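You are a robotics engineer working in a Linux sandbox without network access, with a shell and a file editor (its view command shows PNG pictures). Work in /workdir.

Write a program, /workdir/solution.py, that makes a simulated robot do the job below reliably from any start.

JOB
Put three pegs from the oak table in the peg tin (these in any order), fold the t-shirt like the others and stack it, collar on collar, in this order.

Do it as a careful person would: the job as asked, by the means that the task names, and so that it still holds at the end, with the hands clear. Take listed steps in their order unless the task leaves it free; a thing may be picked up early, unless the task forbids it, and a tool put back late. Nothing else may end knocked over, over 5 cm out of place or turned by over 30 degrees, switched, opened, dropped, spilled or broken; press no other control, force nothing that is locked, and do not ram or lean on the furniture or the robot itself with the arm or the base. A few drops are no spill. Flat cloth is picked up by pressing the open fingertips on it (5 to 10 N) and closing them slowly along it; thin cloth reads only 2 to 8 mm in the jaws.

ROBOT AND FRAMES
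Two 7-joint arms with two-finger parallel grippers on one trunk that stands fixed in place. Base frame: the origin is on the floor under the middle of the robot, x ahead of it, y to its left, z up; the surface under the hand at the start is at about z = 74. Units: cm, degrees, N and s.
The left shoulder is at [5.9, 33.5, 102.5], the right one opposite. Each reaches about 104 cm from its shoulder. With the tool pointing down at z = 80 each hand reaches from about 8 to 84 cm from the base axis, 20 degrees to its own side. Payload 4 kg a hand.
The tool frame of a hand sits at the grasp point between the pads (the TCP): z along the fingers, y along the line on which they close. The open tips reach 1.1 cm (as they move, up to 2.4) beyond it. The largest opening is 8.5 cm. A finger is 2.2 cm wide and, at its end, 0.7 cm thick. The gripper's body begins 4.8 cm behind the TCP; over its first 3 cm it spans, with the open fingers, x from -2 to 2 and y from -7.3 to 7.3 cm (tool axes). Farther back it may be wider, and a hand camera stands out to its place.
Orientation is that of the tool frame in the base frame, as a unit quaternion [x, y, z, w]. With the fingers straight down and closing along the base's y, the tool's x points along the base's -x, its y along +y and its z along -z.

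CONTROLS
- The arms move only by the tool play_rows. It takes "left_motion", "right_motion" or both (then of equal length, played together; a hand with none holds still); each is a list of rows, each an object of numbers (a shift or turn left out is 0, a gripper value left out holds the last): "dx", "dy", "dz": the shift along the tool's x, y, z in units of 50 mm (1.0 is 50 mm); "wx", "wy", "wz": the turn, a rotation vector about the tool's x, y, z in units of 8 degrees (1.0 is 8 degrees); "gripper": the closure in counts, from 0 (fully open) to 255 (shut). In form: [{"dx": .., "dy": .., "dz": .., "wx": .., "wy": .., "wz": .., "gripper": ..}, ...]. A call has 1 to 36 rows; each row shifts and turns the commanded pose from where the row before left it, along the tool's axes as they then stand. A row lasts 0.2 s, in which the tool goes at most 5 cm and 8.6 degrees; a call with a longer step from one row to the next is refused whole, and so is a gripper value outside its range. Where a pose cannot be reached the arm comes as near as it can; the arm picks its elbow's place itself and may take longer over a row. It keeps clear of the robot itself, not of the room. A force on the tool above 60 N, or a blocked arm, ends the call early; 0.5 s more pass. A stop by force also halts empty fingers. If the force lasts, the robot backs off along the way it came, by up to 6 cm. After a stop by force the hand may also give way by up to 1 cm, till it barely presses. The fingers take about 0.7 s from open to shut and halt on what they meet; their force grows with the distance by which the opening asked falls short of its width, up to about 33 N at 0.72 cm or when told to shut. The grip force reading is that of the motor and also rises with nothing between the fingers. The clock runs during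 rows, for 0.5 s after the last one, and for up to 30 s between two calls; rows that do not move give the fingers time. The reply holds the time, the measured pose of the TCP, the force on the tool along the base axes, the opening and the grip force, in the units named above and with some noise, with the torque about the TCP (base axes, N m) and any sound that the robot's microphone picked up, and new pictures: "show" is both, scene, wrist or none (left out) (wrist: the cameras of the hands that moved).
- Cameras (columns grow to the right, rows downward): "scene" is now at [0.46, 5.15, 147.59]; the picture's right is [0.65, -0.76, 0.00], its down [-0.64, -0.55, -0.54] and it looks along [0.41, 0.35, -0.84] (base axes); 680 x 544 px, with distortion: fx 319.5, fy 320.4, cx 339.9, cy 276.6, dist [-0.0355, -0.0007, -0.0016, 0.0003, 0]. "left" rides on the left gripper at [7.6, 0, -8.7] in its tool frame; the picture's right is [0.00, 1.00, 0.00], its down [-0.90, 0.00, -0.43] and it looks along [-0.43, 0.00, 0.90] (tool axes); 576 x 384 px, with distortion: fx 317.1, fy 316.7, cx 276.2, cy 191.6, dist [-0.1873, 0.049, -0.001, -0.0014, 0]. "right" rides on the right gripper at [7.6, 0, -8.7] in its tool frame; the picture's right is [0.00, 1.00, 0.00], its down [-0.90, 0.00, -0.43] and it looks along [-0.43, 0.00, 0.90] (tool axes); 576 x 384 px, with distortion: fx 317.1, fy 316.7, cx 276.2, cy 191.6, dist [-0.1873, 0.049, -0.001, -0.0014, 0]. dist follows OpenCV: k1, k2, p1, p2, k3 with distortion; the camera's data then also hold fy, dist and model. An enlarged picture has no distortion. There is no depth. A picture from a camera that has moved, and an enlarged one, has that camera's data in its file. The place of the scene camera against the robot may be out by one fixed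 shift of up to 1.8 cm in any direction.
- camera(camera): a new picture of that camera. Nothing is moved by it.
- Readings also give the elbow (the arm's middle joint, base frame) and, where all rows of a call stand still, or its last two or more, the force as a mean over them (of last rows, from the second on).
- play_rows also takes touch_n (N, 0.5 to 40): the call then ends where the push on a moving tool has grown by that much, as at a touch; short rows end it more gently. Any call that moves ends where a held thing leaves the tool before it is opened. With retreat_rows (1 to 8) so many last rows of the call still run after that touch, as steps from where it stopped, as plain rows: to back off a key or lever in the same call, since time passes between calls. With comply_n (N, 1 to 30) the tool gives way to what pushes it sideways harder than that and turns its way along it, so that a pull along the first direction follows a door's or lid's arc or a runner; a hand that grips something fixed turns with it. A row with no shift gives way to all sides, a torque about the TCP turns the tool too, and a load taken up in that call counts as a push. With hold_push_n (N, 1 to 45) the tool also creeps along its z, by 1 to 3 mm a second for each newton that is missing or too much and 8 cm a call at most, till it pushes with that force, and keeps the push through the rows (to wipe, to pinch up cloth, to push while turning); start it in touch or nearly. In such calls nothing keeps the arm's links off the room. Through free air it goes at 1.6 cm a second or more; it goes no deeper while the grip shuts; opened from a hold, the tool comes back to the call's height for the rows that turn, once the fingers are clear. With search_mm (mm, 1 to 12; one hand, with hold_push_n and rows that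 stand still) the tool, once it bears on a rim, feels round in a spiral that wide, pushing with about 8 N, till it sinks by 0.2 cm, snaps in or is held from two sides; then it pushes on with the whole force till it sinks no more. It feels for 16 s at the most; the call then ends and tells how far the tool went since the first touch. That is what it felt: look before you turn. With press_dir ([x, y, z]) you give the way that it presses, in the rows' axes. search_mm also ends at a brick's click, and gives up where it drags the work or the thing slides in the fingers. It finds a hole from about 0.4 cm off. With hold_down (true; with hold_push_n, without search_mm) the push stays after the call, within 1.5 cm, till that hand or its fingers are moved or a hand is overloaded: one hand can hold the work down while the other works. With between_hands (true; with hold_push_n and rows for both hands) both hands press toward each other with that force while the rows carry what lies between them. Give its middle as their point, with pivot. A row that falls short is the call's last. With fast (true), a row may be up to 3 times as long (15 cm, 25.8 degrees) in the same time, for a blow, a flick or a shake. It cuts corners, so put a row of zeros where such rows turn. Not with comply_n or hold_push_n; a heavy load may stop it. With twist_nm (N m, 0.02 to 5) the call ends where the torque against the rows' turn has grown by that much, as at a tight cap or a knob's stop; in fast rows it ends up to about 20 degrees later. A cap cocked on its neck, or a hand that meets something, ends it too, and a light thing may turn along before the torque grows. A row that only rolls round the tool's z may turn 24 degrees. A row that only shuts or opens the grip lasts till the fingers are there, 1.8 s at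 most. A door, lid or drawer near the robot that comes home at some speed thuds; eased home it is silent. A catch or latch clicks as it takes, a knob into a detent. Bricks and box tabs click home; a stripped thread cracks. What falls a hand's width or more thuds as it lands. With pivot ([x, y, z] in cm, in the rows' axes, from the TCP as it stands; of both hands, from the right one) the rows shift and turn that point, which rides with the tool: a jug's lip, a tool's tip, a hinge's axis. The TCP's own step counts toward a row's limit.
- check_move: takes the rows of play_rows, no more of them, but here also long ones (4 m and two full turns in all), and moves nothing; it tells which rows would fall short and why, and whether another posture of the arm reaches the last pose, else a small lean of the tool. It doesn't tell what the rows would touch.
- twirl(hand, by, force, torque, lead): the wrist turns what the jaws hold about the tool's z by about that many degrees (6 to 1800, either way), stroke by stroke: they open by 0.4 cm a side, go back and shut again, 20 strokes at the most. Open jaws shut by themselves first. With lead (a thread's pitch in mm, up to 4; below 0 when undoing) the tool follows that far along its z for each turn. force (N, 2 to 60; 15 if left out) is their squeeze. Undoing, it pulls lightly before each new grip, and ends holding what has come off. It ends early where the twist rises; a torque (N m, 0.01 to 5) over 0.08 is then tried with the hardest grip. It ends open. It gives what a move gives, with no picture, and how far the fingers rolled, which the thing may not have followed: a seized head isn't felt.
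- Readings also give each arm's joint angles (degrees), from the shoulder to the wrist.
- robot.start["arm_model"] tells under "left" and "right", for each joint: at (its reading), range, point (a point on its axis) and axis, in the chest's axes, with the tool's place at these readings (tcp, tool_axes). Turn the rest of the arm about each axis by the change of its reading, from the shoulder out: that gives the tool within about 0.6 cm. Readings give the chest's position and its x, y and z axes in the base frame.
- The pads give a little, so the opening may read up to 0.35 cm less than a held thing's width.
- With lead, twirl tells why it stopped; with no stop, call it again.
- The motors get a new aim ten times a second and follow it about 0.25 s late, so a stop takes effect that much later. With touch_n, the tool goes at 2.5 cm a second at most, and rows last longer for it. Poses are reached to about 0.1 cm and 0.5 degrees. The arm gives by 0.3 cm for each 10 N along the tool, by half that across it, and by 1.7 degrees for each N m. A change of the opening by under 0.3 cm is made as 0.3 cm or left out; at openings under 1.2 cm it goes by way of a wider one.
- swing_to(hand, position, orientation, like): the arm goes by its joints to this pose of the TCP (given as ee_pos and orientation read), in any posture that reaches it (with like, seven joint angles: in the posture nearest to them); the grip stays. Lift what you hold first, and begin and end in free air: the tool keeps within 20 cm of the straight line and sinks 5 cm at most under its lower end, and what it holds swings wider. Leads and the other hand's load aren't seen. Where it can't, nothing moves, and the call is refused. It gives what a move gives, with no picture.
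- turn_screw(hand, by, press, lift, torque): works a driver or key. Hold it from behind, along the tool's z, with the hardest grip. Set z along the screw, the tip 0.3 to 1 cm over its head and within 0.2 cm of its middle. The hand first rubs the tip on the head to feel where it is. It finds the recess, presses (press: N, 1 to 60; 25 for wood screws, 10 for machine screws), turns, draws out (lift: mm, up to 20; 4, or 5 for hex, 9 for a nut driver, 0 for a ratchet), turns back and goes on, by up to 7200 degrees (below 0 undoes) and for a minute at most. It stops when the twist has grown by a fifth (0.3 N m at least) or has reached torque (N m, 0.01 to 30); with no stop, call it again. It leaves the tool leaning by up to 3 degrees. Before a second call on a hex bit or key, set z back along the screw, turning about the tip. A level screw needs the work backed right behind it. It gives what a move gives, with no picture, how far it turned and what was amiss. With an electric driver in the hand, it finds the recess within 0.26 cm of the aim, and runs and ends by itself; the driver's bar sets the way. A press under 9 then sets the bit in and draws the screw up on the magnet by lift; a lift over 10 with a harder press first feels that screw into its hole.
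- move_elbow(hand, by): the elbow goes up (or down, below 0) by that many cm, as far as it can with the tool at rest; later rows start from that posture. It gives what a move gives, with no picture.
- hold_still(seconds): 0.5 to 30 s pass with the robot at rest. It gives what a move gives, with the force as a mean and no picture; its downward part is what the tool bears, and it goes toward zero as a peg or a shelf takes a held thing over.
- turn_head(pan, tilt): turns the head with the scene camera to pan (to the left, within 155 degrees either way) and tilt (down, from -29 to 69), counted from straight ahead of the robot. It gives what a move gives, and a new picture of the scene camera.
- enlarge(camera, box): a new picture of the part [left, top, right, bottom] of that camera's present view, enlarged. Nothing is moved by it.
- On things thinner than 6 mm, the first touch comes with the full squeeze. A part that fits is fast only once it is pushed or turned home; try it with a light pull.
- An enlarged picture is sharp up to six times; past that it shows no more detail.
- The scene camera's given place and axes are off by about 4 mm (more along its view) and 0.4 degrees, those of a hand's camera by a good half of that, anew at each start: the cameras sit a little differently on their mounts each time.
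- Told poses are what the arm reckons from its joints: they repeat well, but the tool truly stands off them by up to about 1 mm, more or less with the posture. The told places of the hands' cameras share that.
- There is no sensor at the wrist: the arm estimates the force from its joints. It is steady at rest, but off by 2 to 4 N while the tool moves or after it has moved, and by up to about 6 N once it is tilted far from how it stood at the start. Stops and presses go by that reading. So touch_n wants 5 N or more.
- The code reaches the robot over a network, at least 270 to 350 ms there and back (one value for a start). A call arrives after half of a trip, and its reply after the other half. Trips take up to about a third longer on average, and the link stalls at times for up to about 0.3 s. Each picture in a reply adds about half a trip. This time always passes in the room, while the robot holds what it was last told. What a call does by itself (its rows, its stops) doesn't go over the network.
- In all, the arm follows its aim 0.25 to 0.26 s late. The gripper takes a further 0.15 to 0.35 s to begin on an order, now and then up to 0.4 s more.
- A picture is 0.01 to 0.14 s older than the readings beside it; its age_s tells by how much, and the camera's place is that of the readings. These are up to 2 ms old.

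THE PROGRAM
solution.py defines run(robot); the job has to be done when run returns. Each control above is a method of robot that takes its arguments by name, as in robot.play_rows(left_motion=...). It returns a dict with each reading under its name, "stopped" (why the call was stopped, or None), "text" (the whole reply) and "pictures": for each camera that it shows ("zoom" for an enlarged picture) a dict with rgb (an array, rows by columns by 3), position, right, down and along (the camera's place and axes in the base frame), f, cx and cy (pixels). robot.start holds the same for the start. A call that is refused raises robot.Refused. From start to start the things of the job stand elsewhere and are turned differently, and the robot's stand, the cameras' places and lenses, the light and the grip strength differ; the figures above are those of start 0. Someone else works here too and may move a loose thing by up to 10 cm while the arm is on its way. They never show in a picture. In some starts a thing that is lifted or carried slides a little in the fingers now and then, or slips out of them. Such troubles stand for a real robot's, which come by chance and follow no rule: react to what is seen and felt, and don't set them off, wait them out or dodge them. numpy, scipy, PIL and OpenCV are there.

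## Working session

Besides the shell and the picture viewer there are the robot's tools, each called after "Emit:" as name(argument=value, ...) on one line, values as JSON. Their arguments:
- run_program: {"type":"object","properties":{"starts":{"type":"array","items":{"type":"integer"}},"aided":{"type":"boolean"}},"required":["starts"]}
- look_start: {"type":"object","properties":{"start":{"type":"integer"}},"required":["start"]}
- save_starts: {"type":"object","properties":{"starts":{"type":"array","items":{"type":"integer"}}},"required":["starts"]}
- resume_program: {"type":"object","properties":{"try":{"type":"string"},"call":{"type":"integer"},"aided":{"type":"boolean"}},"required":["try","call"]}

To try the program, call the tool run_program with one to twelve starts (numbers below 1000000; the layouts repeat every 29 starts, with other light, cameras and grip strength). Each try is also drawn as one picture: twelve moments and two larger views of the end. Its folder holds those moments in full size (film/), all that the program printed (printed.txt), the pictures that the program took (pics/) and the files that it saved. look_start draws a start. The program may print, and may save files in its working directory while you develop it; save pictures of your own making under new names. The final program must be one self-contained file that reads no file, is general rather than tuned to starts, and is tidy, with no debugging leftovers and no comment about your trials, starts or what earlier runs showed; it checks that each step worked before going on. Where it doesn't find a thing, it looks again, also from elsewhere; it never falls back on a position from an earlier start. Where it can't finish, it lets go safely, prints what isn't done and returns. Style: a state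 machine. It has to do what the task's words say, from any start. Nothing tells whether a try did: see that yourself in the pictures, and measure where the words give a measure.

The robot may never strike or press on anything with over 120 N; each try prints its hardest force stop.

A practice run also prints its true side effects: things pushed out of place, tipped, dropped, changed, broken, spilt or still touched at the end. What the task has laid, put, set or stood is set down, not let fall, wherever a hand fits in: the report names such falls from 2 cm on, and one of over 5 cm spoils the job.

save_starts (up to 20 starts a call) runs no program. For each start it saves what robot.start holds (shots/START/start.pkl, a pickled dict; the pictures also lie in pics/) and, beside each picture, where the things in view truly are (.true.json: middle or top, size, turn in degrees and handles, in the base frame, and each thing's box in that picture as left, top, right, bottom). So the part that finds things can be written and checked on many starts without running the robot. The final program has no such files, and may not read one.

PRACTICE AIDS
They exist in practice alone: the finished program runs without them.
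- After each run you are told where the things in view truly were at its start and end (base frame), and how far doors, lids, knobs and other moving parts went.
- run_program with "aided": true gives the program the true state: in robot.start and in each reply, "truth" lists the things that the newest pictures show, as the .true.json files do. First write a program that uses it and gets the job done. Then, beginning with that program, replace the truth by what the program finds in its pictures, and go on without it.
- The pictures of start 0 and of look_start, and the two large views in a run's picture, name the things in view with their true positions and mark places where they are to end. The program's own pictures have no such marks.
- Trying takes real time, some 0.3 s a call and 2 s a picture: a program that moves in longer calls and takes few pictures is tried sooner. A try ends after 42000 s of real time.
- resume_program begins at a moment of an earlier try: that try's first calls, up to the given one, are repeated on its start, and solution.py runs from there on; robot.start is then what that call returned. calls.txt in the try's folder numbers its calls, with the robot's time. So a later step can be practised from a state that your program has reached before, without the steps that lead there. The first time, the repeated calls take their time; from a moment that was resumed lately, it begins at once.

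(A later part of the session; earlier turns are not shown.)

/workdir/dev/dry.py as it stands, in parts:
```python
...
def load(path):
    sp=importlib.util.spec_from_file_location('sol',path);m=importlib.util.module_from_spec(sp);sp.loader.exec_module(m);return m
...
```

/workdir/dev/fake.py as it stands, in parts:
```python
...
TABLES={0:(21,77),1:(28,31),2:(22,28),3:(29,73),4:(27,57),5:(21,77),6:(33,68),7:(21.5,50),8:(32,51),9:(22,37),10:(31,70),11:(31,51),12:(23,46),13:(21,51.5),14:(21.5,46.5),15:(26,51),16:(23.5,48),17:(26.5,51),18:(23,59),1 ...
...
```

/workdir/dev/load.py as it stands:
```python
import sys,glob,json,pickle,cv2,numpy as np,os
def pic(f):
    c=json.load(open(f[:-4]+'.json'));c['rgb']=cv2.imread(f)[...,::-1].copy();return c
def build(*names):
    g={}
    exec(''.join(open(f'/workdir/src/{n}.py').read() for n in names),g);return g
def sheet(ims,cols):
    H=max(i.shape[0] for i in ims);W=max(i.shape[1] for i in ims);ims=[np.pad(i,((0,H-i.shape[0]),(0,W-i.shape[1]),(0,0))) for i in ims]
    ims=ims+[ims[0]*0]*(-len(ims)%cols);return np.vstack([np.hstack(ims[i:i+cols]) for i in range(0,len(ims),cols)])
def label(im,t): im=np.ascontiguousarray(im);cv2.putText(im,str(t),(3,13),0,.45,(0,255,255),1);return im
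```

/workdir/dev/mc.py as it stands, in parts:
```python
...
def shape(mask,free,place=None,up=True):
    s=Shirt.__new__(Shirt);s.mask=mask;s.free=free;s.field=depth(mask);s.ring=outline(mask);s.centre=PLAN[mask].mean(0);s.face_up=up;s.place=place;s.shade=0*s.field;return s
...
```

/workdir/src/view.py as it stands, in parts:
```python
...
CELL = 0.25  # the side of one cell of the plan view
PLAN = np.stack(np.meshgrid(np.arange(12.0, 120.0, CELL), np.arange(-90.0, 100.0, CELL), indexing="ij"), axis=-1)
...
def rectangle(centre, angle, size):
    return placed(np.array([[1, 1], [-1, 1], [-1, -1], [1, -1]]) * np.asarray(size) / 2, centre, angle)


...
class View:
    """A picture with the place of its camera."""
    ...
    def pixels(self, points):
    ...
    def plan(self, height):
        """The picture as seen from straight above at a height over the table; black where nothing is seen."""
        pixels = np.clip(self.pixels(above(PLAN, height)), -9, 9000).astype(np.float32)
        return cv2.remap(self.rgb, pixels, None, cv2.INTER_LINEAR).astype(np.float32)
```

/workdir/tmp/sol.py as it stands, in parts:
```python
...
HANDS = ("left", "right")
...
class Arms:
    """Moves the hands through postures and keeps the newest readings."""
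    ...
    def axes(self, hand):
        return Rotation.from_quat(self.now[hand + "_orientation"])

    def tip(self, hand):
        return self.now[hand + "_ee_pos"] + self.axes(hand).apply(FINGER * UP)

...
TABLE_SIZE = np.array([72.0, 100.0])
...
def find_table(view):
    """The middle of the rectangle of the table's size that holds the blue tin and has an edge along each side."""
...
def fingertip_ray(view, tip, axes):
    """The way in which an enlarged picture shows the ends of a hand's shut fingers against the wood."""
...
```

```bash
cd /workdir; export OMP_NUM_THREADS=1 OPENBLAS_NUM_THREADS=1; for s in 36 43 32; do echo "=== $s"; tail -1 runs/013_start$s/log.txt | cut -c1-100; grep -o "real=[0-9]*" runs/013_start$s/log.txt | tail -1; grep -v "^#" runs/013_start$s/log.txt | grep -v "^== move_peg\|visible_pegs\|^   tin\|^== unfold\|survey\|^== calib" | sed 's/\[\[/[/g; s/\]\]/]/g; s/, /,/g' | cut -c1-170; done; python dev/t_below.py runs/013_start36 runs/013_start43 runs/013_start32
```

```text
=== 36
#137 play_rows11 ['fast'] t=399.4 real=3495 r:[20.2, -76.7, 103.9] ln16 j3=-23 F[-0.9, 0.0, -0.9] o8
real=3495
   correction [0.3,-0.0,-1.4] table [57.8,1.2]
   TRUE [51.6,11.1,77.3],[54.5,6.8,74.1],[57.0,16.4,74.1],[59.6,-0.8,74.1] [59.9,8.4,74.1] 0.18 85.3
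   TRUE [51.6,11.1,77.3],[54.5,6.8,74.1],[57.0,16.4,74.1],[59.6,-0.8,74.1] [59.9,8.4,74.1] 0.18 85.3
   match[] -> [None,'.'] [17.1,None] 0.3s
== lay_by_end
== pinch ('l',[59.5,1.2],20.0,0.0,0.0)
== lay ('cost',0.2,'end',[40.0,-2.0],-10.0,1.0],'back',80.0)
   TRUE [49.5,32.6,76.0],[42.7,47.8,74.2],[55.1,35.4,74.2],[38.6,-2.9,74.1] [47.3,12.4,74.2] 0.41 78.7
   match[] -> [None,'.'] [29.5,None] 0.5s
== lay_by_pair
== pinch ('r/l',[40.9,22.0],-92.1,51.0,0.1)
== lay ('cost',0.9,'end',[37.0,19.0],-112.1,1.0],'back',-22.1)
   TRUE [56.6,14.2,74.1],[48.5,44.6,76.0],[65.5,23.9,75.3],[25.4,-5.8,74.5] [50.1,1.9,74.4] 0.55 77.1
   match[] -> [None,'.'] [47.0,None] 0.5s
== lay_by_pair
== pinch ('r/l',[46.1,9.8],-142.5,48.4,0.0)
== lay ('cost',0.8,'end',[62.5,22.0],-82.5,1.0],'back',-172.5)
   TRUE [30.2,1.5,74.2],[29.1,35.5,75.3],[62.2,41.8,75.1],[66.2,-6.1,74.1] [58.0,16.3,74.2] 0.72 76.6
   match[] -> [[30.5,17.7],3.0],'.'] [78.6,None] 0.7s
== lay_by_edge
== pinch ('r/l',[49.6,-0.6],-11.8,35.5,0.1)
== lay ('cost',1.7,'end',[74.5,15.0],-91.8,1.0],'back',-181.8)
   TRUE [76.1,35.1,75.1],[44.9,40.1,74.3],[29.6,7.9,74.3],[74.4,-3.1,75.1] [53.8,-7.5,74.2] 0.9 77.4
   match[] -> [[62.3,39.0],258.0],'.'] [128.8,None] 0.7s
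== fold_first_side
   fold_line[1] -> [63.2,-7.8],[72.3,35.4] [128.8,0.3] 0.0s
   fold_line[-1] -> [44.3,-4.2],[51.5,38.4] [128.8,0.3] 0.0s
== pinch ('r/l',[47.9,17.3],-99.6,39.0,0.1)
== lay ('cost',3.6,'end',[37.5,19.5],-74.6,1.0],'back',15.4)
== fold_second_side
   TRUE [53.6,48.8,74.9],[37.0,42.5,74.6],[54.0,10.5,74.2],[73.7,16.5,75.0] [52.0,-0.5,74.2] 0.76 76.6
   match[] -> [[37.1,43.7],288.0],'.'] [112.0,None] 0.8s
   widths [27.1,27.4,27.6,27.7,27.7,27.8,27.6,27.6,27.7,28.0,33.3,35.1,36.3,33.4,29.6] crooked 0.8 2.2
   fold_line[1] -> [60.7,3.1],[47.3,46.3] [112.0,0.1] 0.1s
== pinch ('r/l',[54.3,24.9],-73.8,42.1,0.2)
== lay ('cost',0.6,'end',[54.8,25.0],-73.8,1],'back',-163.8)
== fold_onto_pile
   TRUE [44.8,46.7,74.2],[37.1,42.6,74.2],[50.1,10.6,75.1],[52.7,9.7,75.1] [53.8,0.0,74.2] 0.54 76.6
   match[] -> [[32.0,41.7],288.0],'.'] [73.4,None] 0.6s
   widths [20.9,21.3,21.2,21.2,21.2,21.1,21.0,20.6,20.5,20.4,20.2,20.2,20.3,20.3,20.1] crooked 0.2 0.5
   pile_below -> [52.3,-21.2],5.6]  0.0s
== pinch ('l/r',[45.6,21.6],17.2,13.3,1.7)
== lay ('cost',3.5,'end',[43.7,-22.0],95.6,5.5],'back',5.6)
   TRUE [66.7,-16.2,80.3],[67.7,-24.5,79.2],[66.2,-20.0,86.8],[64.6,-19.2,88.0] [65.4,-19.1,82.9] 0.09 104.3
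== check_stack
   overhang -> 2.0  0.0s
=== 43
#154 play_rows12 ['fast'] t=438.8 real=3655 r:[20.3, -76.8, 103.6] ln16 j3=-15 F[1.3, 0.0, 0.6] o8.5
real=3655
   correction [0.6,0.1,-2.0] table [57.5,-3.0]
   TRUE [52.0,12.7,77.3],[54.2,8.1,74.1],[58.0,17.2,74.1],[58.2,-0.2,74.1] [59.8,8.9,74.1] 0.18 85.3
   TRUE [52.0,12.7,77.3],[54.2,8.1,74.1],[58.0,17.2,74.1],[58.2,-0.2,74.1] [59.8,8.9,74.1] 0.18 85.3
   match[] -> [None,'.'] [17.3,None] 0.3s
== lay_by_end
== pinch ('l',[58.2,2.0],12.0,0.0,0.0)
== lay ('cost',0.1,'end',[39.0,-6.0],-18.0,1.0],'back',72.0)
   TRUE [50.9,15.1,74.1],[46.3,42.3,74.3],[61.3,29.4,74.1],[37.7,-6.2,74.1] [48.0,7.8,74.1] 0.38 78.7
   match[] -> [None,'.'] [32.2,None] 0.4s
== lay_by_pair
== pinch ('r/l',[46.2,16.8],-108.2,50.3,0.1)
== lay ('cost',0.8,'end',[37.5,16.5],-113.2,1.0],'back',-23.2)
   TRUE [54.4,6.9,74.1],[47.0,37.2,74.2],[63.5,20.3,75.1],[24.2,-10.6,74.3] [50.6,-4.6,74.2] 0.61 76.6
   match[] -> [[20.9,32.5],309.0],'.'] [47.2,None] 0.5s
== lay_by_edge
== pinch ('l/r',[44.2,5.0],40.3,47.2,0.1)
== lay ('cost',4.8,'end',[47.0,27.5],35.3,1.0],'back',-54.7)
   TRUE [51.0,-10.3,74.6],[79.9,7.5,74.2],[67.7,42.1,75.6],[25.1,11.9,75.4] [50.9,19.2,74.6] 0.74 76.6
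   match[] -> [[65.9,-1.5],123.0],'.'] [118.5,None] 0.7s
== fold_first_side
   fold_line[1] -> None [118.5,0.5] 0.0s
   fold_line[-1] -> None [118.5,0.5] 0.0s
== lay_by_edge
== pinch ('l/r',[39.6,2.6],138.8,32.2,0.1)
== lay ('cost',1.6,'end',[34.5,18.0],93.8,1.0],'back',3.8)
   TRUE [32.4,-0.4,74.2],[62.9,-4.3,74.2],[79.8,30.9,74.3],[29.9,37.1,75.4] [55.2,30.3,74.7] 0.83 76.9
   match[] -> [[49.3,-2.3],84.0],'.'] [125.4,None] 0.9s
== fold_first_side
   fold_line[1] -> None [125.4,0.4] 0.0s
   fold_line[-1] -> None [125.4,0.5] 0.0s
== lay_by_edge
== pinch ('l/r',[70.5,13.5],66.3,36.0,0.3)
== lay ('cost',0.7,'end',[61.0,11.0],61.3,1.0],'back',151.3)
   TRUE [24.7,3.2,74.2],[53.5,-6.9,74.2],[71.5,27.9,74.7],[21.4,38.0,75.0] [49.5,42.3,74.2] 0.92 77.1
   match[] -> [[39.6,-3.6],78.0],'.'] [133.0,None] 0.9s
== fold_first_side
   fold_line[1] -> [39.6,43.0],[29.7,0.3] [133.0,0.2] 0.1s
   fold_line[-1] -> [58.8,39.0],[49.6,-6.8] [133.0,0.2] 0.0s
== pinch ('l/r',[34.6,21.5],76.9,39.7,0.1)
== lay ('cost',1.3,'end',[48.0,18.0],16.9,1.0],'back',-73.1)
== fold_second_side
   TRUE [26.8,8.3,74.2],[34.0,-10.4,74.2],[71.3,-9.9,74.2],[65.2,9.1,74.1] [73.3,18.3,74.2] 0.72 76.7
   match[] -> [[28.0,4.0],18.0],'.'] [104.0,None] 0.7s
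   widths [25.4,25.3,25.7,25.9,26.2,26.2,26.2,26.3,26.0,25.7,31.0,30.9,31.5,33.0,30.9] crooked 0.2 1.3
   fold_line[-1] -> [74.6,8.3],[31.8,-5.8] [104.0,0.2] 0.0s
== pinch ('l/r',[53.2,0.5],19.3,41.9,0.1)
== lay ('cost',0.5,'end',[53.3,0.0],19.3,1],'back',109.3)
== fold_onto_pile
   TRUE [27.5,8.6,74.2],[32.2,-5.2,74.7],[63.6,16.3,74.9],[65.3,8.4,74.1] [74.1,17.1,74.2] 0.55 76.7
   match[] -> [[32.2,-4.9],18.0],'.'] [74.9,None] 0.7s
   widths [22.3,22.5,22.1,21.7,21.5,21.4,21.1,20.7,20.5,20.5,20.3,20.5,20.1,19.9,19.7] crooked 0.2 0.2
   pile_below -> [59.2,-23.1],16.5]  0.0s
== pinch ('l/r',[51.3,8.7],108.9,13.4,1.8)
== lay ('cost',2.5,'end',[50.9,-25.6],106.5,5.5],'back',16.5)
   TRUE [72.6,-10.6,80.4],[76.2,-26.3,80.6],[75.4,-15.7,87.9],[74.5,-19.9,85.5] [77.3,-18.8,79.5] 0.09 103.6
== check_stack
   overhang -> 2.0  0.0s
=== 32
#161 play_rows13 ['fast'] t=485.1 real=4092 r:[20.2, -76.7, 104.4] ln16 j3=-18 F[-0.2, 0.5, 0.6] o8.
real=4092
   correction [0.0,0.6,-2.0] table [63.0,22.0]
!! move_peg: the jaws missed the peg
== recover
   TRUE [52.5,34.8,77.3],[55.1,30.4,74.1],[58.0,39.9,74.1],[60.0,22.5,74.1] [60.6,31.7,74.1] 0.18 85.3
   TRUE [52.5,34.8,77.3],[55.1,30.4,74.1],[58.0,39.9,74.1],[60.0,22.5,74.1] [60.6,31.7,74.1] 0.18 85.3
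   match[] -> [None,'.'] [18.4,None] 0.3s
== lay_by_end
== pinch ('l',[60.0,24.8],17.9,0.0,0.0)
== lay ('cost',0.1,'end',[37.5,5.0],-12.1,1.0],'back',77.9)
   TRUE [46.0,29.7,74.2],[48.8,48.5,74.1],[52.3,46.1,74.1],[36.3,5.0,74.1] [50.3,23.6,74.9] 0.35 78.2
   match[] -> [None,'.'] [34.2,None] 0.5s
== lay_by_pair
== pinch ('r/l',[43.9,28.6],-106.1,50.1,0.0)
== lay ('cost',1.2,'end',[38.5,26.0],-101.1,1.0],'back',-11.1)
!! lay: stopped in row 4 (right hand): the held thing left the tool; the commanded pose is now the measured one
!! lay_by_pair: stopped in row 4 (right hand): the held thing left the tool; the commanded pose is now the measured one
!! unfold: stopped in row 4 (right hand): the held thing left the tool; the commanded pose is now the measured one
== recover
== lay ('cost',0.3,'end',[48.0,11.5],4.4,1.0],'back',94.4)
   TRUE [41.8,33.2,74.1],[46.0,13.4,74.2],[54.8,41.4,74.3],[30.8,56.1,74.7] [47.2,53.6,75.5] 0.36 78.6
   match[] -> [None,'.'] [31.0,None] 0.5s
== lay_by_pair
== pinch ('r/l',[39.8,33.5],-70.5,47.5,0.1)
== lay ('cost',1.3,'end',[37.0,27.0],-100.5,1.0],'back',-10.5)
   TRUE [55.6,17.3,74.2],[34.9,2.4,75.8],[59.1,5.0,74.1],[40.9,53.9,75.3] [58.4,33.1,74.2] 0.58 76.8
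   match[] -> [[14.9,15.6],21.0],'.'] [63.3,None] 0.6s
== fold_first_side
   fold_line[1] -> None [63.3,0.2] 0.0s
   fold_line[-1] -> None [63.3,0.1] 0.0s
== lay_by_edge
== pinch ('l/r',[49.9,28.9],109.6,48.6,0.2)
== lay ('cost',5.0,'end',[62.5,32.5],94.6,1.0],'back',184.6)
   TRUE [24.8,45.5,74.2],[32.4,15.1,74.4],[65.4,7.7,74.2],[60.9,58.9,74.9] [54.7,32.8,74.2] 0.75 77.6
   match[] -> [[26.1,28.9],6.0],'.'] [114.9,None] 0.7s
== fold_first_side
   fold_line[1] -> None [114.9,0.6] 0.0s
   fold_line[-1] -> None [114.9,0.6] 0.0s
== lay_by_edge
== pinch ('l/r',[48.8,11.9],-9.3,32.4,0.4)
== lay ('cost',1.4,'end',[68.0,22.0],55.7,1.0],'back',145.7)
   TRUE [31.6,15.2,74.2],[57.4,5.7,74.2],[79.6,36.0,75.0],[31.0,51.2,74.1] [58.2,49.9,74.2] 0.86 77.1
   match[] -> [[44.6,5.8],72.0],'.'] [115.9,None] 0.8s
== fold_first_side
   fold_line[1] -> None [115.9,0.2] 0.0s
   fold_line[-1] -> [67.5,46.0],[55.3,4.5] [115.9,0.2] 0.0s
== pinch ('l/r',[61.3,25.1],73.6,39.1,0.1)
== lay ('cost',1.9,'end',[58.5,7.5],18.6,1.0],'back',108.6)
== fold_second_side
   TRUE [29.9,27.5,75.2],[37.9,3.5,75.2],[67.7,22.0,75.0],[62.6,46.4,74.9] [78.3,23.1,74.2] 0.78 76.7
   match[] -> [[33.0,10.6],15.0],'.'] [113.5,None] 0.7s
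   widths [29.4,29.6,29.4,29.3,28.6,28.3,28.1,28.3,28.1,28.1,32.2,34.3,36.0,37.4,36.2] crooked 0.2 1.9
   fold_line[1] -> [74.7,32.4],[31.3,21.0] [113.5,0.2] 0.0s
== pinch ('l/r',[53.2,25.5],17.1,42.3,0.2)
== lay ('cost',0.7,'end',[53.1,26.0],17.1,1],'back',-72.9)
== fold_onto_pile
   TRUE [33.3,13.5,74.2],[37.8,4.3,74.5],[67.8,22.5,74.4],[70.2,24.0,74.1] [78.1,24.7,74.2] 0.56 76.7
   match[] -> [[31.7,16.6],18.0],'.'] [73.4,None] 0.6s
   widths [21.6,21.5,21.6,21.3,21.1,21.3,20.7,20.8,21.0,20.9,21.0,20.9,21.2,21.6,21.9] crooked 0.4 0.1
   pile_below -> [68.9,-10.0],9.1]  0.0s
== pinch ('l/r',[55.5,16.8],107.1,13.7,0.8)
== lay ('cost',1.7,'end',[60.4,-11.4],99.1,5.5],'back',9.1)
   TRUE [83.7,-4.7,81.7],[87.5,-15.8,81.1],[83.3,-8.9,87.0],[82.8,-6.8,84.5] [86.8,-5.6,80.3] 0.09 103.2
== check_stack
   overhang -> 2.1  0.0s
runs/013_start36/st121.pkl right [ 43. -24. 122.] head (array([0.7, 0. ]), np.float64(3.4)) wrist (array([0.1, 0. ]), np.float64(3.5)) overhang 0.07866394088104123
runs/013_start36/st135.pkl right [ 43. -24. 122.] head (array([0.7, 0. ]), np.float64(3.4)) wrist (array([0.3, 0.3]), np.float64(0.4)) overhang 2.566024603965541
runs/013_start43/st139.pkl right [ 50. -25. 122.] head (array([0.6, 0. ]), np.float64(4.1)) wrist (array([-0.1, -0.1]), np.float64(2.5)) overhang -0.36575297999512557
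runs/013_start43/st152.pkl right [ 50. -25. 122.] head (array([0.6, 0. ]), np.float64(4.1)) wrist None overhang 1.883720834689326
runs/013_start32/st144.pkl right [ 61. -13. 122.] head (array([1.1, 0.4]), np.float64(1.5)) wrist (array([-0. ,  0.1]), np.float64(0.1)) overhang -0.43188536820743195
runs/013_start32/st159.pkl right [ 61. -13. 122.] head (array([1.1, 0.4]), np.float64(1.5)) wrist None overhang 2.1935751661816614
```

View /workdir/tmp/a.png

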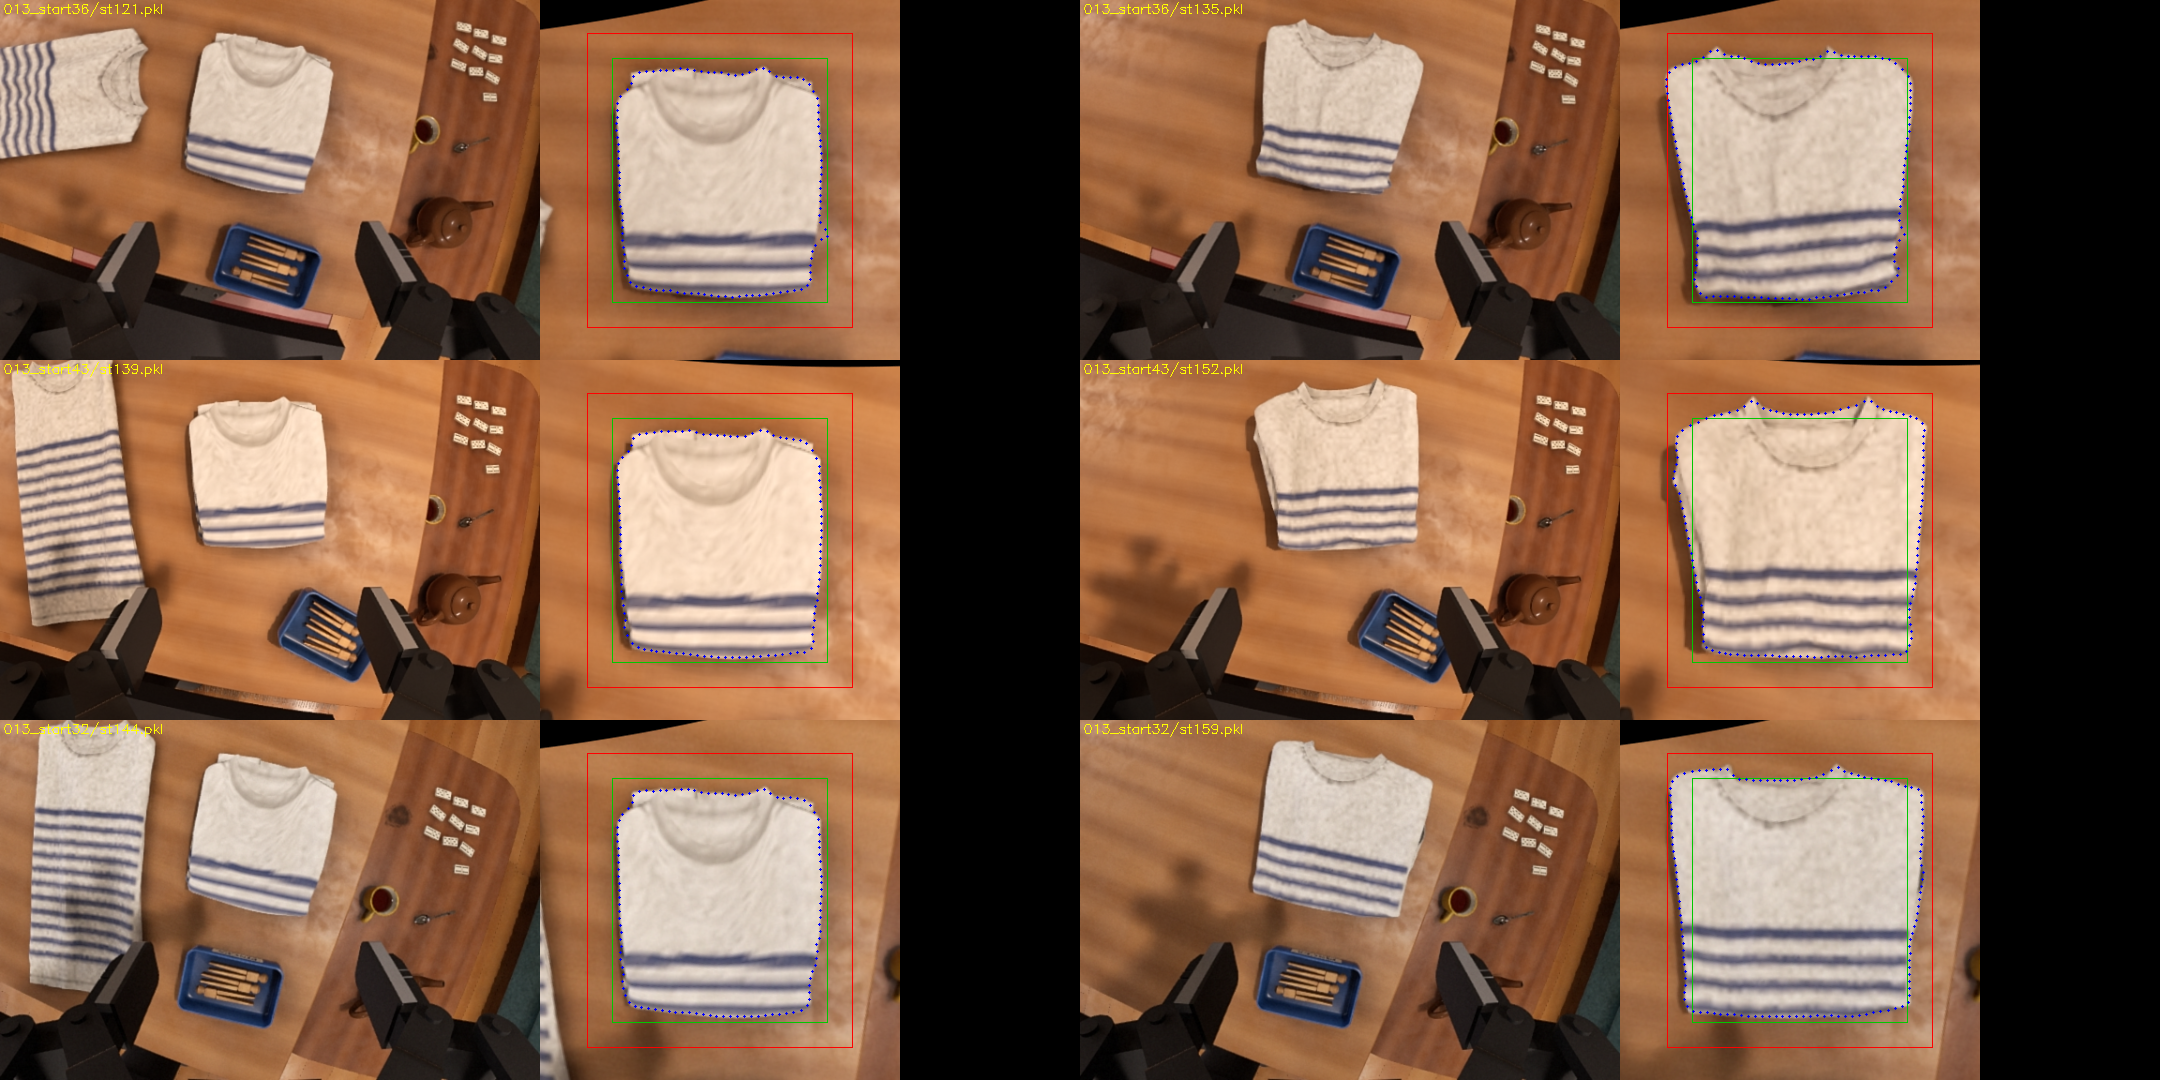

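```bash
cd /workdir; for s in 41 29; do echo "=== $s"; grep -o "real=[0-9]*" runs/013_start$s/log.txt | tail -1; grep -v "^#" runs/013_start$s/log.txt | grep -v "^   tin\|^== unfold\|survey\|^== calib" | sed 's/\[\[/[/g; s/\]\]/]/g; s/, /,/g' | cut -c1-200 | head -90; done; echo; cut -c1-220 runs/013_start48/log.txt | head -24
```

```text
=== 41
real=3049
   correction [-0.4,-0.7,1.2] table [58.0,-33.0]
== move_peg
   visible_pegs -> [[41.0,-9.2],170.0],[60.0,-13.2],20.0]  2.9s
== move_peg
   visible_pegs -> [[60.0,-13.2],20.0]  2.8s
== move_peg
   visible_pegs -> []  2.8s
== search_pegs
== move_peg
   visible_pegs -> []  2.9s
== search_pegs
== move_peg
   visible_pegs -> []  3.0s
   match[] -> [None,'.'] [17.4,None] 0.3s
   visible_pegs -> []  3.1s
== lay_by_end
== pinch ('r',[59.2,3.8],40.0,0.0,0.0)
== lay ('cost',0.5,'end',[29.0,0.5],85.0,1.0],'back',-5.0)
   match[] -> [None,'.'] [28.9,None] 0.6s
   visible_pegs -> []  3.2s
== lay_by_pair
== pinch ('l/r',[54.0,-3.5],173.6,53.3,0.2)
== lay ('cost',4.1,'end',[58.5,-19.5],158.6,1.0],'back',68.6)
   match[] -> [[70.6,-38.7],108.0],'.'] [86.9,None] 0.8s
   visible_pegs -> []  3.0s
== fold_first_side
   fold_line[1] -> None [86.9,0.1] 0.0s
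   fold_line[-1] -> None [86.9,0.1] 0.0s
== lay_by_edge
== pinch ('l/r',[84.5,-14.6],94.0,35.8,1.7)
== lay ('cost',6.6,'end',[81.0,-4.5],99.0,1.0],'back',189.0)
   match[] -> [[70.0,-29.2],111.0],'.'] [120.7,None] 0.8s
   visible_pegs -> []  3.2s
== fold_first_side
   fold_line[1] -> None [120.7,0.2] 0.0s
   fold_line[-1] -> None [120.7,0.1] 0.0s
== lay_by_edge
== pinch ('r/l',[55.5,4.0],-158.0,50.7,0.2)
== lay ('cost',8.0,'end',[56.0,10.0],-173.0,1.0],'back',-83.0)
   match[] -> [[62.7,-25.0],96.0],'.'] [94.1,None] 0.9s
   visible_pegs -> []  3.3s
== fold_first_side
   fold_line[1] -> None [94.1,0.5] 0.0s
   fold_line[-1] -> None [94.1,0.4] 0.1s
== lay_by_edge
== pinch ('l/r',[40.0,-9.1],114.1,34.2,0.1)
== lay ('cost',4.8,'end',[30.5,-62.0],99.1,1.0],'back',9.1)
!! unfold: the shirt is not in sight
== recover
!! unfold: the shirt is not in sight
== recover
!! unfold: the shirt is not in sight
== recover
!! unfold: the shirt is not in sight
== recover
!! unfold: the shirt is not in sight
== recover
!! unfold: the shirt is not in sight
== recover
!! unfold: the shirt is not in sight
== recover
=== 29
real=5392
   correction [0.6,-1.0,-1.4] table [57.2,26.8]
== move_peg
   visible_pegs -> [[39.5,28.5],80.0],[31.0,27.0],120.0],[63.5,52.8],175.0],[29.5,75.2],175.0],[58.2,75.5],10.0],[72.0,75.5],10.0],[65.2,75.5],170.0],[40.5,75.5],170.0]  2.9s
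== move_peg
   visible_pegs -> [[63.5,52.8],175.0],[31.0,27.0],120.0],[32.5,75.5],10.0],[58.5,75.5],10.0],[72.0,75.5],10.0]  3.0s
== move_peg
   visible_pegs -> [[31.0,27.0],120.0],[32.2,75.5],10.0],[58.2,75.5],10.0]  3.0s
== move_peg
   TRUE [47.5,39.7,77.3],[50.2,35.4,74.1],[53.0,44.8,74.1],[55.0,27.5,74.1] [55.6,36.7,74.1] 0.18 85.3
   visible_pegs -> [[29.5,75.2],175.0],[32.5,75.5],10.0],[58.8,75.5],10.0],[76.2,75.5],170.0],[72.0,75.5],10.0],[67.2,75.5],10.0]  3.0s
   TRUE [47.5,39.7,77.3],[50.2,35.4,74.1],[53.0,44.8,74.1],[55.0,27.5,74.1] [55.6,36.7,74.1] 0.18 85.3
   match[] -> [None,'.'] [17.9,None] 0.3s
== lay_by_end
== pinch ('l',[54.8,29.5],19.4,0.0,0.0)
== lay ('cost',0.1,'end',[35.0,19.0],-15.6,1.0],'back',74.4)
   TRUE [47.4,48.4,74.4],[41.1,60.9,74.2],[56.8,60.3,74.1],[34.0,18.2,74.1] [53.1,35.5,74.3] 0.43 78.4
   match[] -> [None,'.'] [37.6,None] 0.5s
== lay_by_pair
== pinch ('r/l',[39.1,42.0],-101.1,49.4,0.0)
== lay ('cost',2.1,'end',[61.5,46.0],-76.1,1.0],'back',-166.1)
   TRUE [39.6,41.8,74.8],[54.9,64.5,74.7],[40.5,57.2,74.1],[68.6,17.6,74.5] [48.9,30.3,74.2] 0.5 77.5
   match[] -> [None,'.'] [41.4,None] 0.5s
== lay_by_pair
== pinch ('r/l',[55.4,31.0],-41.1,38.2,1.1)
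== lay ('cost',3.3,'end',[62.5,45.0],-76.1,1.0],'back',-166.1)
   TRUE [60.7,64.5,76.0],[29.3,60.3,74.9],[46.0,66.8,74.6],[66.6,26.7,74.2] [58.1,50.3,76.7] 0.44 79.0
   match[] -> [None,'.'] [40.0,None] 0.5s
== lay_by_pair
== pinch ('l/r',[45.9,61.0],6.9,33.0,3.7)
!! pinch: a pinch took too little cloth
!! lay_by_pair: a pinch took too little cloth
!! unfold: a pinch took too little cloth
== recover
   TRUE [61.1,65.1,75.4],[29.3,62.3,75.0],[46.4,67.6,74.5],[66.6,28.3,74.2] [58.2,51.8,76.2] 0.44 78.3
   match[] -> [None,'.'] [38.8,None] 0.5s
== lay_by_pair
== pinch ('r/l',[48.6,48.6],-35.5,44.9,2.4)
== lay ('cost',4.6,'end',[62.5,45.0],-75.5,1.0],'back',-165.5)
   TRUE [43.6,41.6,75.5],[54.8,65.9,74.2],[39.7,44.3,74.2],[61.1,16.8,75.7] [58.7,31.5,74.2] 0.44 78.0
   match[] -> [None,'.'] [32.1,None] 0.5s
== lay_by_pair
== pinch ('l/r',[49.5,54.4],51.5,30.5,0.5)
== lay ('cost',2.6,'end',[41.5,48.5],46.5,1.0],'back',-43.5)
   TRUE [70.6,40.2,75.3],[48.8,59.4,74.7],[29.6,37.9,74.6],[67.8,21.1,74.1] [46.0,19.0,74.2] 0.72 77.4
   match[] -> [[64.7,62.5],246.0],'.'] [64.9,None] 0.6s
== fold_first_side
   fold_line[1] -> None [64.9,0.3] 0.0s
   fold_line[-1] -> None [64.9,0.3] 0.0s
== lay_by_edge
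== pinch ('l/r',[50.0,29.5],-23.9,43.2,0.7)
== lay ('cost',6.0,'end',[50.5,20.5],6.1,1.0],'back',96.1)
     ['left hand out of reach,approached as far as the arm can: row 1 (row 1: the arm would meet the other arm; short by 1.6 cm and 2.0 degrees)']
!! lay: a hand fell short
!! lay_by_edge: a hand fell short
!! unfold: a hand fell short
== recover
== lay ('cost',0.1,'end',[34.5,19.5],-9.2,1.0],'back',80.8)
   TRUE [43.2,47.1,77.6],[44.5,62.3,74.8],[35.5,62.8,75.2],[33.9,22.3,76.3] [35.0,42.1,75.4] 0.38 78.5
   match[] -> [None,'.'] [33.0,None] 0.5s
== lay_by_pair
== pinch ('r/l',[33.8,40.9],-91.4,44.3,0.1)
== lay ('cost',2.0,'end',[41.0,48.5],-131.4,1.0],'back',-41.4)
   TRUE [52.8,29.0,75.1],[62.6,60.5,75.0],[56.3,65.6,76.6],[26.3,30.8,78.0] [47.0,40.9,74.2] 0.4 78.1
   match[] -> [[58.2,44.4],165.0],'.'] [50.4,None] 0.5s
== fold_first_side
   fold_line[1] -> None [50.4,0.5] 0.0s
   fold_line[-1] -> None [50.4,0.4] 0.0s
== lay_by_edge
== pinch ('r/l',[56.1,45.2],-106.8,30.3,0.2)
== lay ('cost',6.5,'end',[66.5,35.5],-121.8,1.0],'back',-211.8)
   TRUE [59.1,19.7,75.1],[77.4,48.5,74.7],[51.3,74.8,74.2],[24.0,31.9,75.1] [29.4,58.9,74.2] 0.94 76.1
   match[] -> [[68.7,34.3],150.0],'.'] [152.4,None] 0.7s
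== fold_first_side
   fold_line[1] -> [25.0,49.7],[62.7,25.6] [152.4,0.1] 0.0s
   fold_line[-1] -> [35.1,66.3],[73.7,43.5] [152.4,0.1] 0.0s
== lay_by_edge
== pinch ('r/l',[38.6,52.2],-121.4,47.5,0.4)
== lay ('cost',6.6,'end',[46.5,55.5],-151.4,1.0],'back',-61.4)
   TRUE [49.2,16.5,74.8],[79.3,33.3,74.9],[69.8,69.3,74.3],[23.9,44.5,74.9] [52.0,47.5,74.2] 0.76 76.7
   match[] -> [[63.9,25.0],120.0],'.'] [137.0,None] 0.8s
== fold_first_side
   fold_line[1] -> None [137.0,0.5] 0.0s
   fold_line[-1] -> None [137.0,0.5] 0.0s
== lay_by_edge
== pinch ('l/r',[37.6,31.9],133.2,33.3,0.9)
== lay ('cost',2.4,'end',[29.5,49.0],83.2,1.0],'back',-6.8)

== survey
#1 swing_to  t=8.4 real=14 l:[20.2, 76.7, 104.0] ln16 j3=4 F[1.6, -0.8, 2.1] o8.53 r:[44.3, -12.3, 101.7] ln0 j3=-35 F[0.2, -0.4, -0.1] o8.53 
#2 swing_to  t=16.5 real=28 l:[20.2, 76.7, 104.0] ln16 j3=4 F[1.0, -0.5, 2.3] o8.53 r:[20.2, -76.8, 104.1] ln16 j3=3 F[-2.5, 0.0, 0.5] o8.53 
#3 turn_head  t=17.9 real=32 l:[20.2, 76.7, 104.0] ln16 j3=4 F[1.0, -0.5, 2.3] o8.53 r:[20.2, -76.7, 104.0] ln16 j3=3 F[-2.4, -0.2, 0.5] o8.53 
#4 turn_head  t=19.6 real=37 l:[20.2, 76.7, 104.0] ln16 j3=4 F[1.0, -0.5, 2.3] o8.53 r:[20.2, -76.7, 104.1] ln16 j3=3 F[-2.4, 0.0, 0.5] o8.53 
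#5 enlarge
== calibrate
#6 play_rows14 ['fast'] t=25.1 real=51 l:[50.2, 25.4, 89.3] ln30 j3=-58 F[0.5, 0.4, 2.5] o0.0 r:[48.5, -14.5, 88.8] ln30 j3=-58 F[-1.3, 1.9, 1.0] o0.0 
#7 enlarge
#8 enlarge
!! calibrate: the fingertips were not seen where they could be
== recover
== calibrate
#9 play_rows7 ['fast'] t=29.0 real=63 l:[50.0, 25.5, 89.1] ln30 j3=-57 F[-0.1, -1.9, 2.9] o0.0 r:[48.4, -14.4, 89.0] ln30 j3=-57 F[-0.3, -0.3, 2.0] o0.0 
#10 enlarge
#11 enlarge
!! calibrate: the fingertips were not seen where they could be
== recover
== calibrate
#12 play_rows7 ['fast'] t=32.8 real=73 l:[49.9, 25.4, 88.9] ln30 j3=-55 F[1.0, -2.5, 2.9] o0.0 r:[48.3, -14.4, 88.9] ln30 j3=-56 F[-0.9, 1.5, 1.1] o0.0 
#13 enlarge
#14 enlarge
!! calibrate: the fingertips were not seen where they could be
== recover
```

View /workdir/runs/013_start41/film.png

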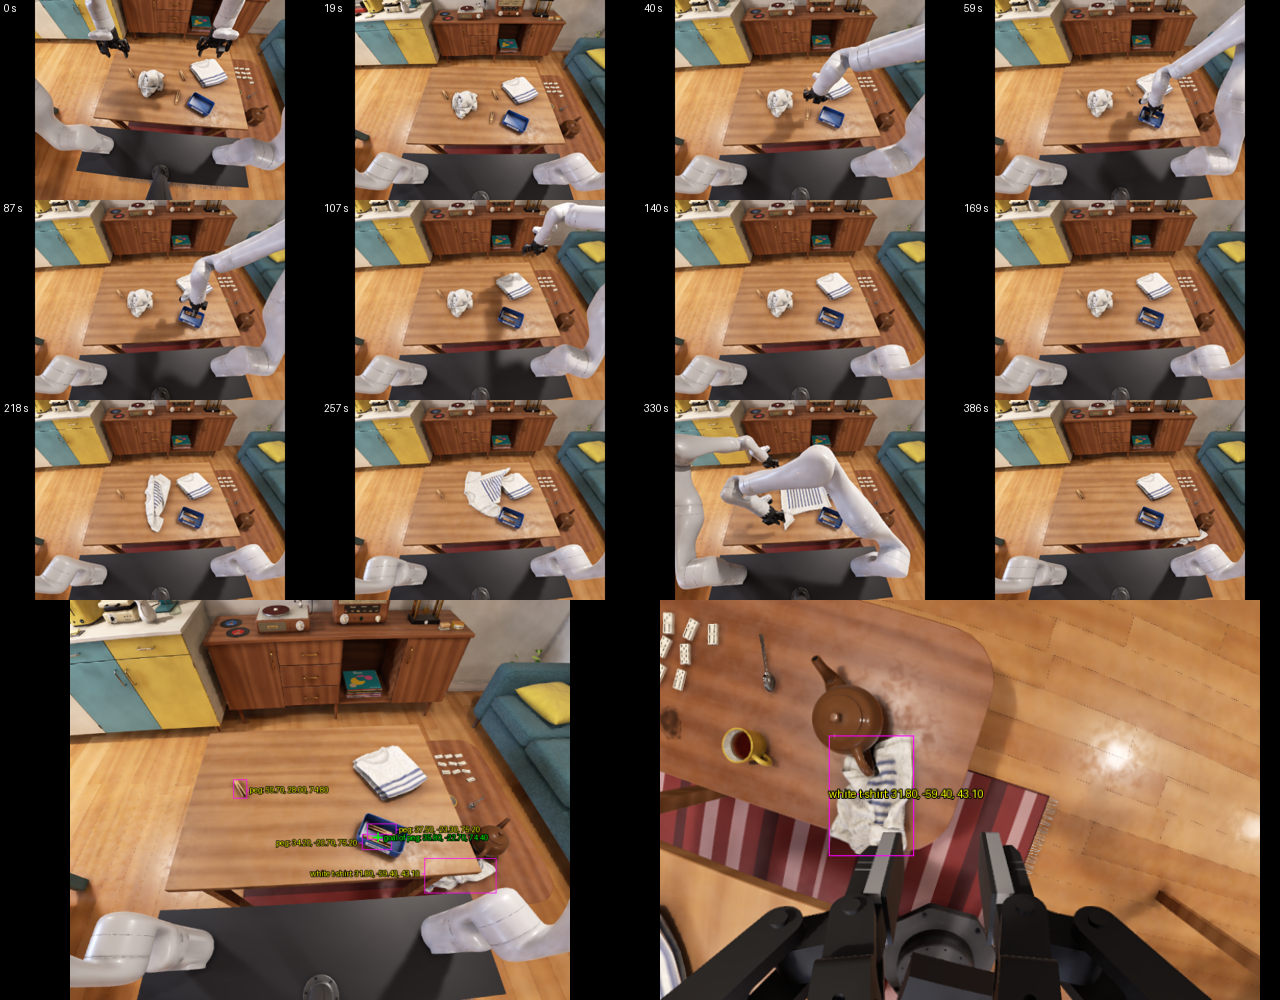

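```bash
cd /workdir; export OMP_NUM_THREADS=1 OPENBLAS_NUM_THREADS=1; cat dev/t_tip.py; cat > dev/t_tip2.py <<'E'
"""t_tip2.py RUNS: the calibration pictures."""
from load import *
globals().update(build('arms','view','scene'))
ims=[]
for d in sys.argv[1:]:
    n=0
    for f in sorted(glob.glob(d+'/st*.pkl')):
        s=pickle.load(open(f,'rb'));z=s['pictures'].get('zoom')
        if not z or z['f']<1200: continue
        h=HANDS[n];A=Arms(type('R',(),dict(start=s)));v=View(z);im=v.rgb[...,::-1].copy()
        cv2.circle(im,v.pixels(A.tip(h)).round().astype(int).tolist(),4,(0,255,0),1)
        try: r=fingertip_ray(v,A.tip(h),A.axes(h));cv2.circle(im,v.pixels(v.position+50*r).round().astype(int).tolist(),4,(0,0,255),-1)
        except Trouble: pass
        print(f,h,im.shape,v.focal,A.tip(h).round(1))
        H,W=im.shape[:2];ims.append(label(cv2.resize(im,(330,330)),f[9:]));n+=1
        if n==2: break
cv2.imwrite('tmp/a.png',sheet(ims,6))
E
python dev/t_tip2.py runs/013_*
```

```text
from load import *
globals().update(build('arms','view'))
ims=[]
for s in(19,20,16,21,17,7):
    for f in sorted(glob.glob(f'runs/008_start{s}/st*.pkl')):
        d=pickle.load(open(f,'rb'));P=d['pictures']
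        if 'scene' in P and len(P)==2:
            h=[k for k in P if k!='scene'][0];R=Rotation.from_quat(d[h+'_orientation']);tip=d[h+'_ee_pos']+R.apply([0,0,2.2]);v=View(P['scene']);p=v.pixels(tip).astype(int)
            im=cv2.resize(np.pad(v.rgb,((40,40),(40,40),(0,0)))[p[1]:p[1]+80,p[0]:p[0]+80,::-1],None,fx=3,fy=3,interpolation=cv2.INTER_CUBIC)
            for y in(-2.6,2.6): cv2.circle(im,tuple(((v.pixels(tip+R.apply([0,y,0]))-p+40.5)*3).astype(int).tolist()),2,(0,255,0),-1)
            ims.append(label(im,s))
cv2.imwrite('tmp/a.png',sheet(ims,7))
ims=[]
for f in [glob.glob(f'runs/008_start{s}/pics/*zoom.png')[2] for s in(19,20,16,21,17,7)]+[sorted(glob.glob(d+'/pics/*scene.png'))[-1] for d in glob.glob('runs/005*')]:
    t=View(pic(f)).plan(.5)[::-1,::-1];c=np.log((t[...,2]+3)/(t[...,0]+3));im=cv2.applyColorMap(np.clip((c+1.5)*140,0,255).astype('u1'),cv2.COLORMAP_TURBO);ims.append(label(cv2.resize(im,None,fx=.55,fy=.55,interpolation=cv2.INTER_AREA),f[5:16]))
cv2.imwrite('tmp/b.png',sheet(ims,4))
runs/013_start29/st007.pkl left (545, 680, 3) [1531.5 1531.5] [46.6 47.  88.8]
runs/013_start29/st008.pkl right (545, 680, 3) [1513.6 1513.6] [ 47.  -10.5  89.3]
runs/013_start32/st007.pkl left (545, 680, 3) [1609.5 1609.5] [51.6 41.9 89.1]
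runs/013_start32/st008.pkl right (545, 680, 3) [1613.2 1613.2] [48.1  5.3 88.7]
runs/013_start36/st007.pkl left (545, 680, 3) [1474.6 1474.6] [48.5 25.6 89. ]
runs/013_start36/st008.pkl right (545, 680, 3) [1469.9 1469.9] [ 59.3 -26.9  89. ]
runs/013_start41/st007.pkl left (545, 680, 3) [1532.1 1532.1] [48.4 23.9 89. ]
runs/013_start41/st008.pkl right (545, 680, 3) [1544.2 1544.2] [ 46.8 -11.2  88.8]
runs/013_start43/st007.pkl left (545, 680, 3) [1441.6 1441.6] [48.5 23.9 88.8]
runs/013_start43/st008.pkl right (545, 680, 3) [1438.1 1438.1] [ 51.5 -35.1  88.9]
runs/013_start48/st007.pkl left (545, 680, 3) [1504.5 1504.5] [50.2 25.4 89.3]
runs/013_start48/st008.pkl right (545, 680, 3) [1516.4 1516.4] [ 48.5 -14.5  88.8]
```

View /workdir/tmp/a.png

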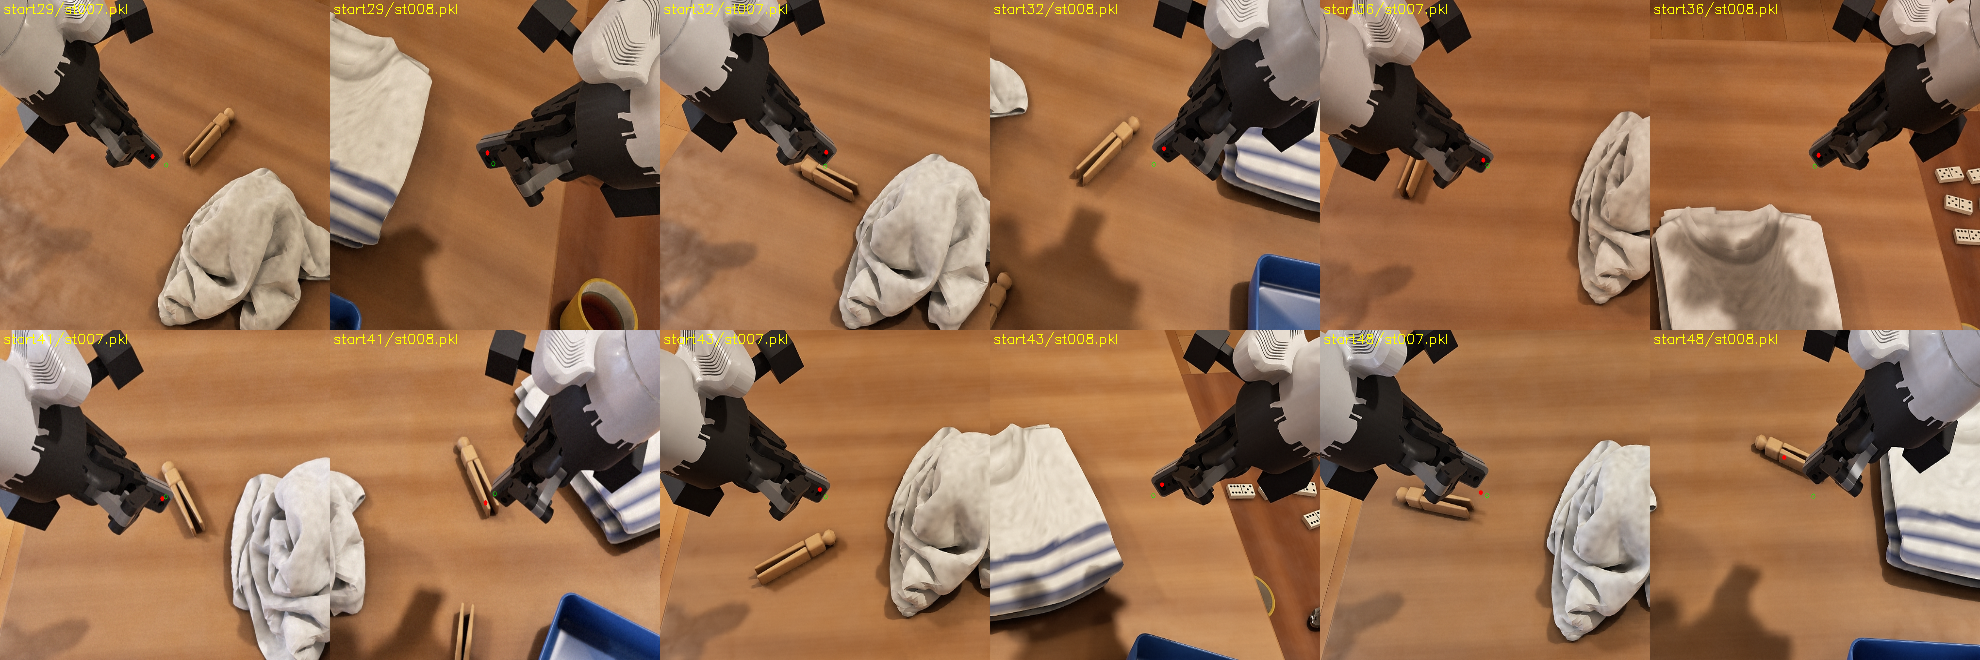

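```bash
cd /workdir; export OMP_NUM_THREADS=1 OPENBLAS_NUM_THREADS=1; ls shots | wc -l; cat > dev/t_table.py <<'E'
"""t_table.py RUNS: the table in the survey pictures."""
from load import *
from fake import TABLES
globals().update(build('arms','view','scene'))
ims=[]
for d in sys.argv[1:]:
    L=int(d.split('start')[1])%29;true=np.array(TABLES[L])+[36,-50];out=[]
    for f in sorted(glob.glob(d+'/st*.pkl'))[:2]:
        s=pickle.load(open(f,'rb'));z=s['pictures'].get('scene')
        if not z: continue
        v=View(z);t=find_table(v);out.append((t-true).round(1).tolist())
    if not out: continue
    print(d,true,out)
    im=v.plan(0)[...,::-1].astype('u1').copy()
    cv2.polylines(im,[((rectangle(t,0.,TABLE_SIZE)-PLAN[0,0])/CELL)[:,::-1].astype('i4')],True,(0,255,0),1)
    ims.append(label(cv2.resize(im[::-1,::-1],None,fx=.65,fy=.65,interpolation=cv2.INTER_AREA),d[5:]))
cv2.imwrite('tmp/a.png',sheet(ims,4))
E
python dev/t_table.py runs/013_* runs/012_*
```

```text
29
runs/013_start29 [57 27] [[0.8, 1.5], [0.8, 1.2]]
runs/013_start32 [65 23] [[-0.5, -1.2], [-0.5, -1.2]]
runs/013_start36 [57.5  0. ] [[1.2, 2.0], [1.2, 2.0]]
runs/013_start41 [59 -4] [[-1.2, 0.5], [-1.2, 0.5]]
runs/013_start43 [57.5 -3.5] [[1.0, 0.5], [1.0, 0.5]]
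runs/013_start48 [57.5 -2. ] [[2.8, -0.5], [2.8, -0.8]]
runs/012_start12 [59 -4] [[0.2, 0.8], [0.0, 0.5]]
runs/012_start14 [57.5 -3.5] [[-0.2, -0.2], [-0.2, -0.2]]
runs/012_start15 [62  1] [[0.5, 0.8], [0.5, 0.8]]
runs/012_start21 [57.5 -2. ] [[0.0, -0.2], [0.0, -0.2]]
runs/012_start25 [58 -7] [[0.8, 0.5], [0.8, 0.5]]
runs/012_start8 [68  1] [[1.0, 0.8], [1.0, 0.8]]
```

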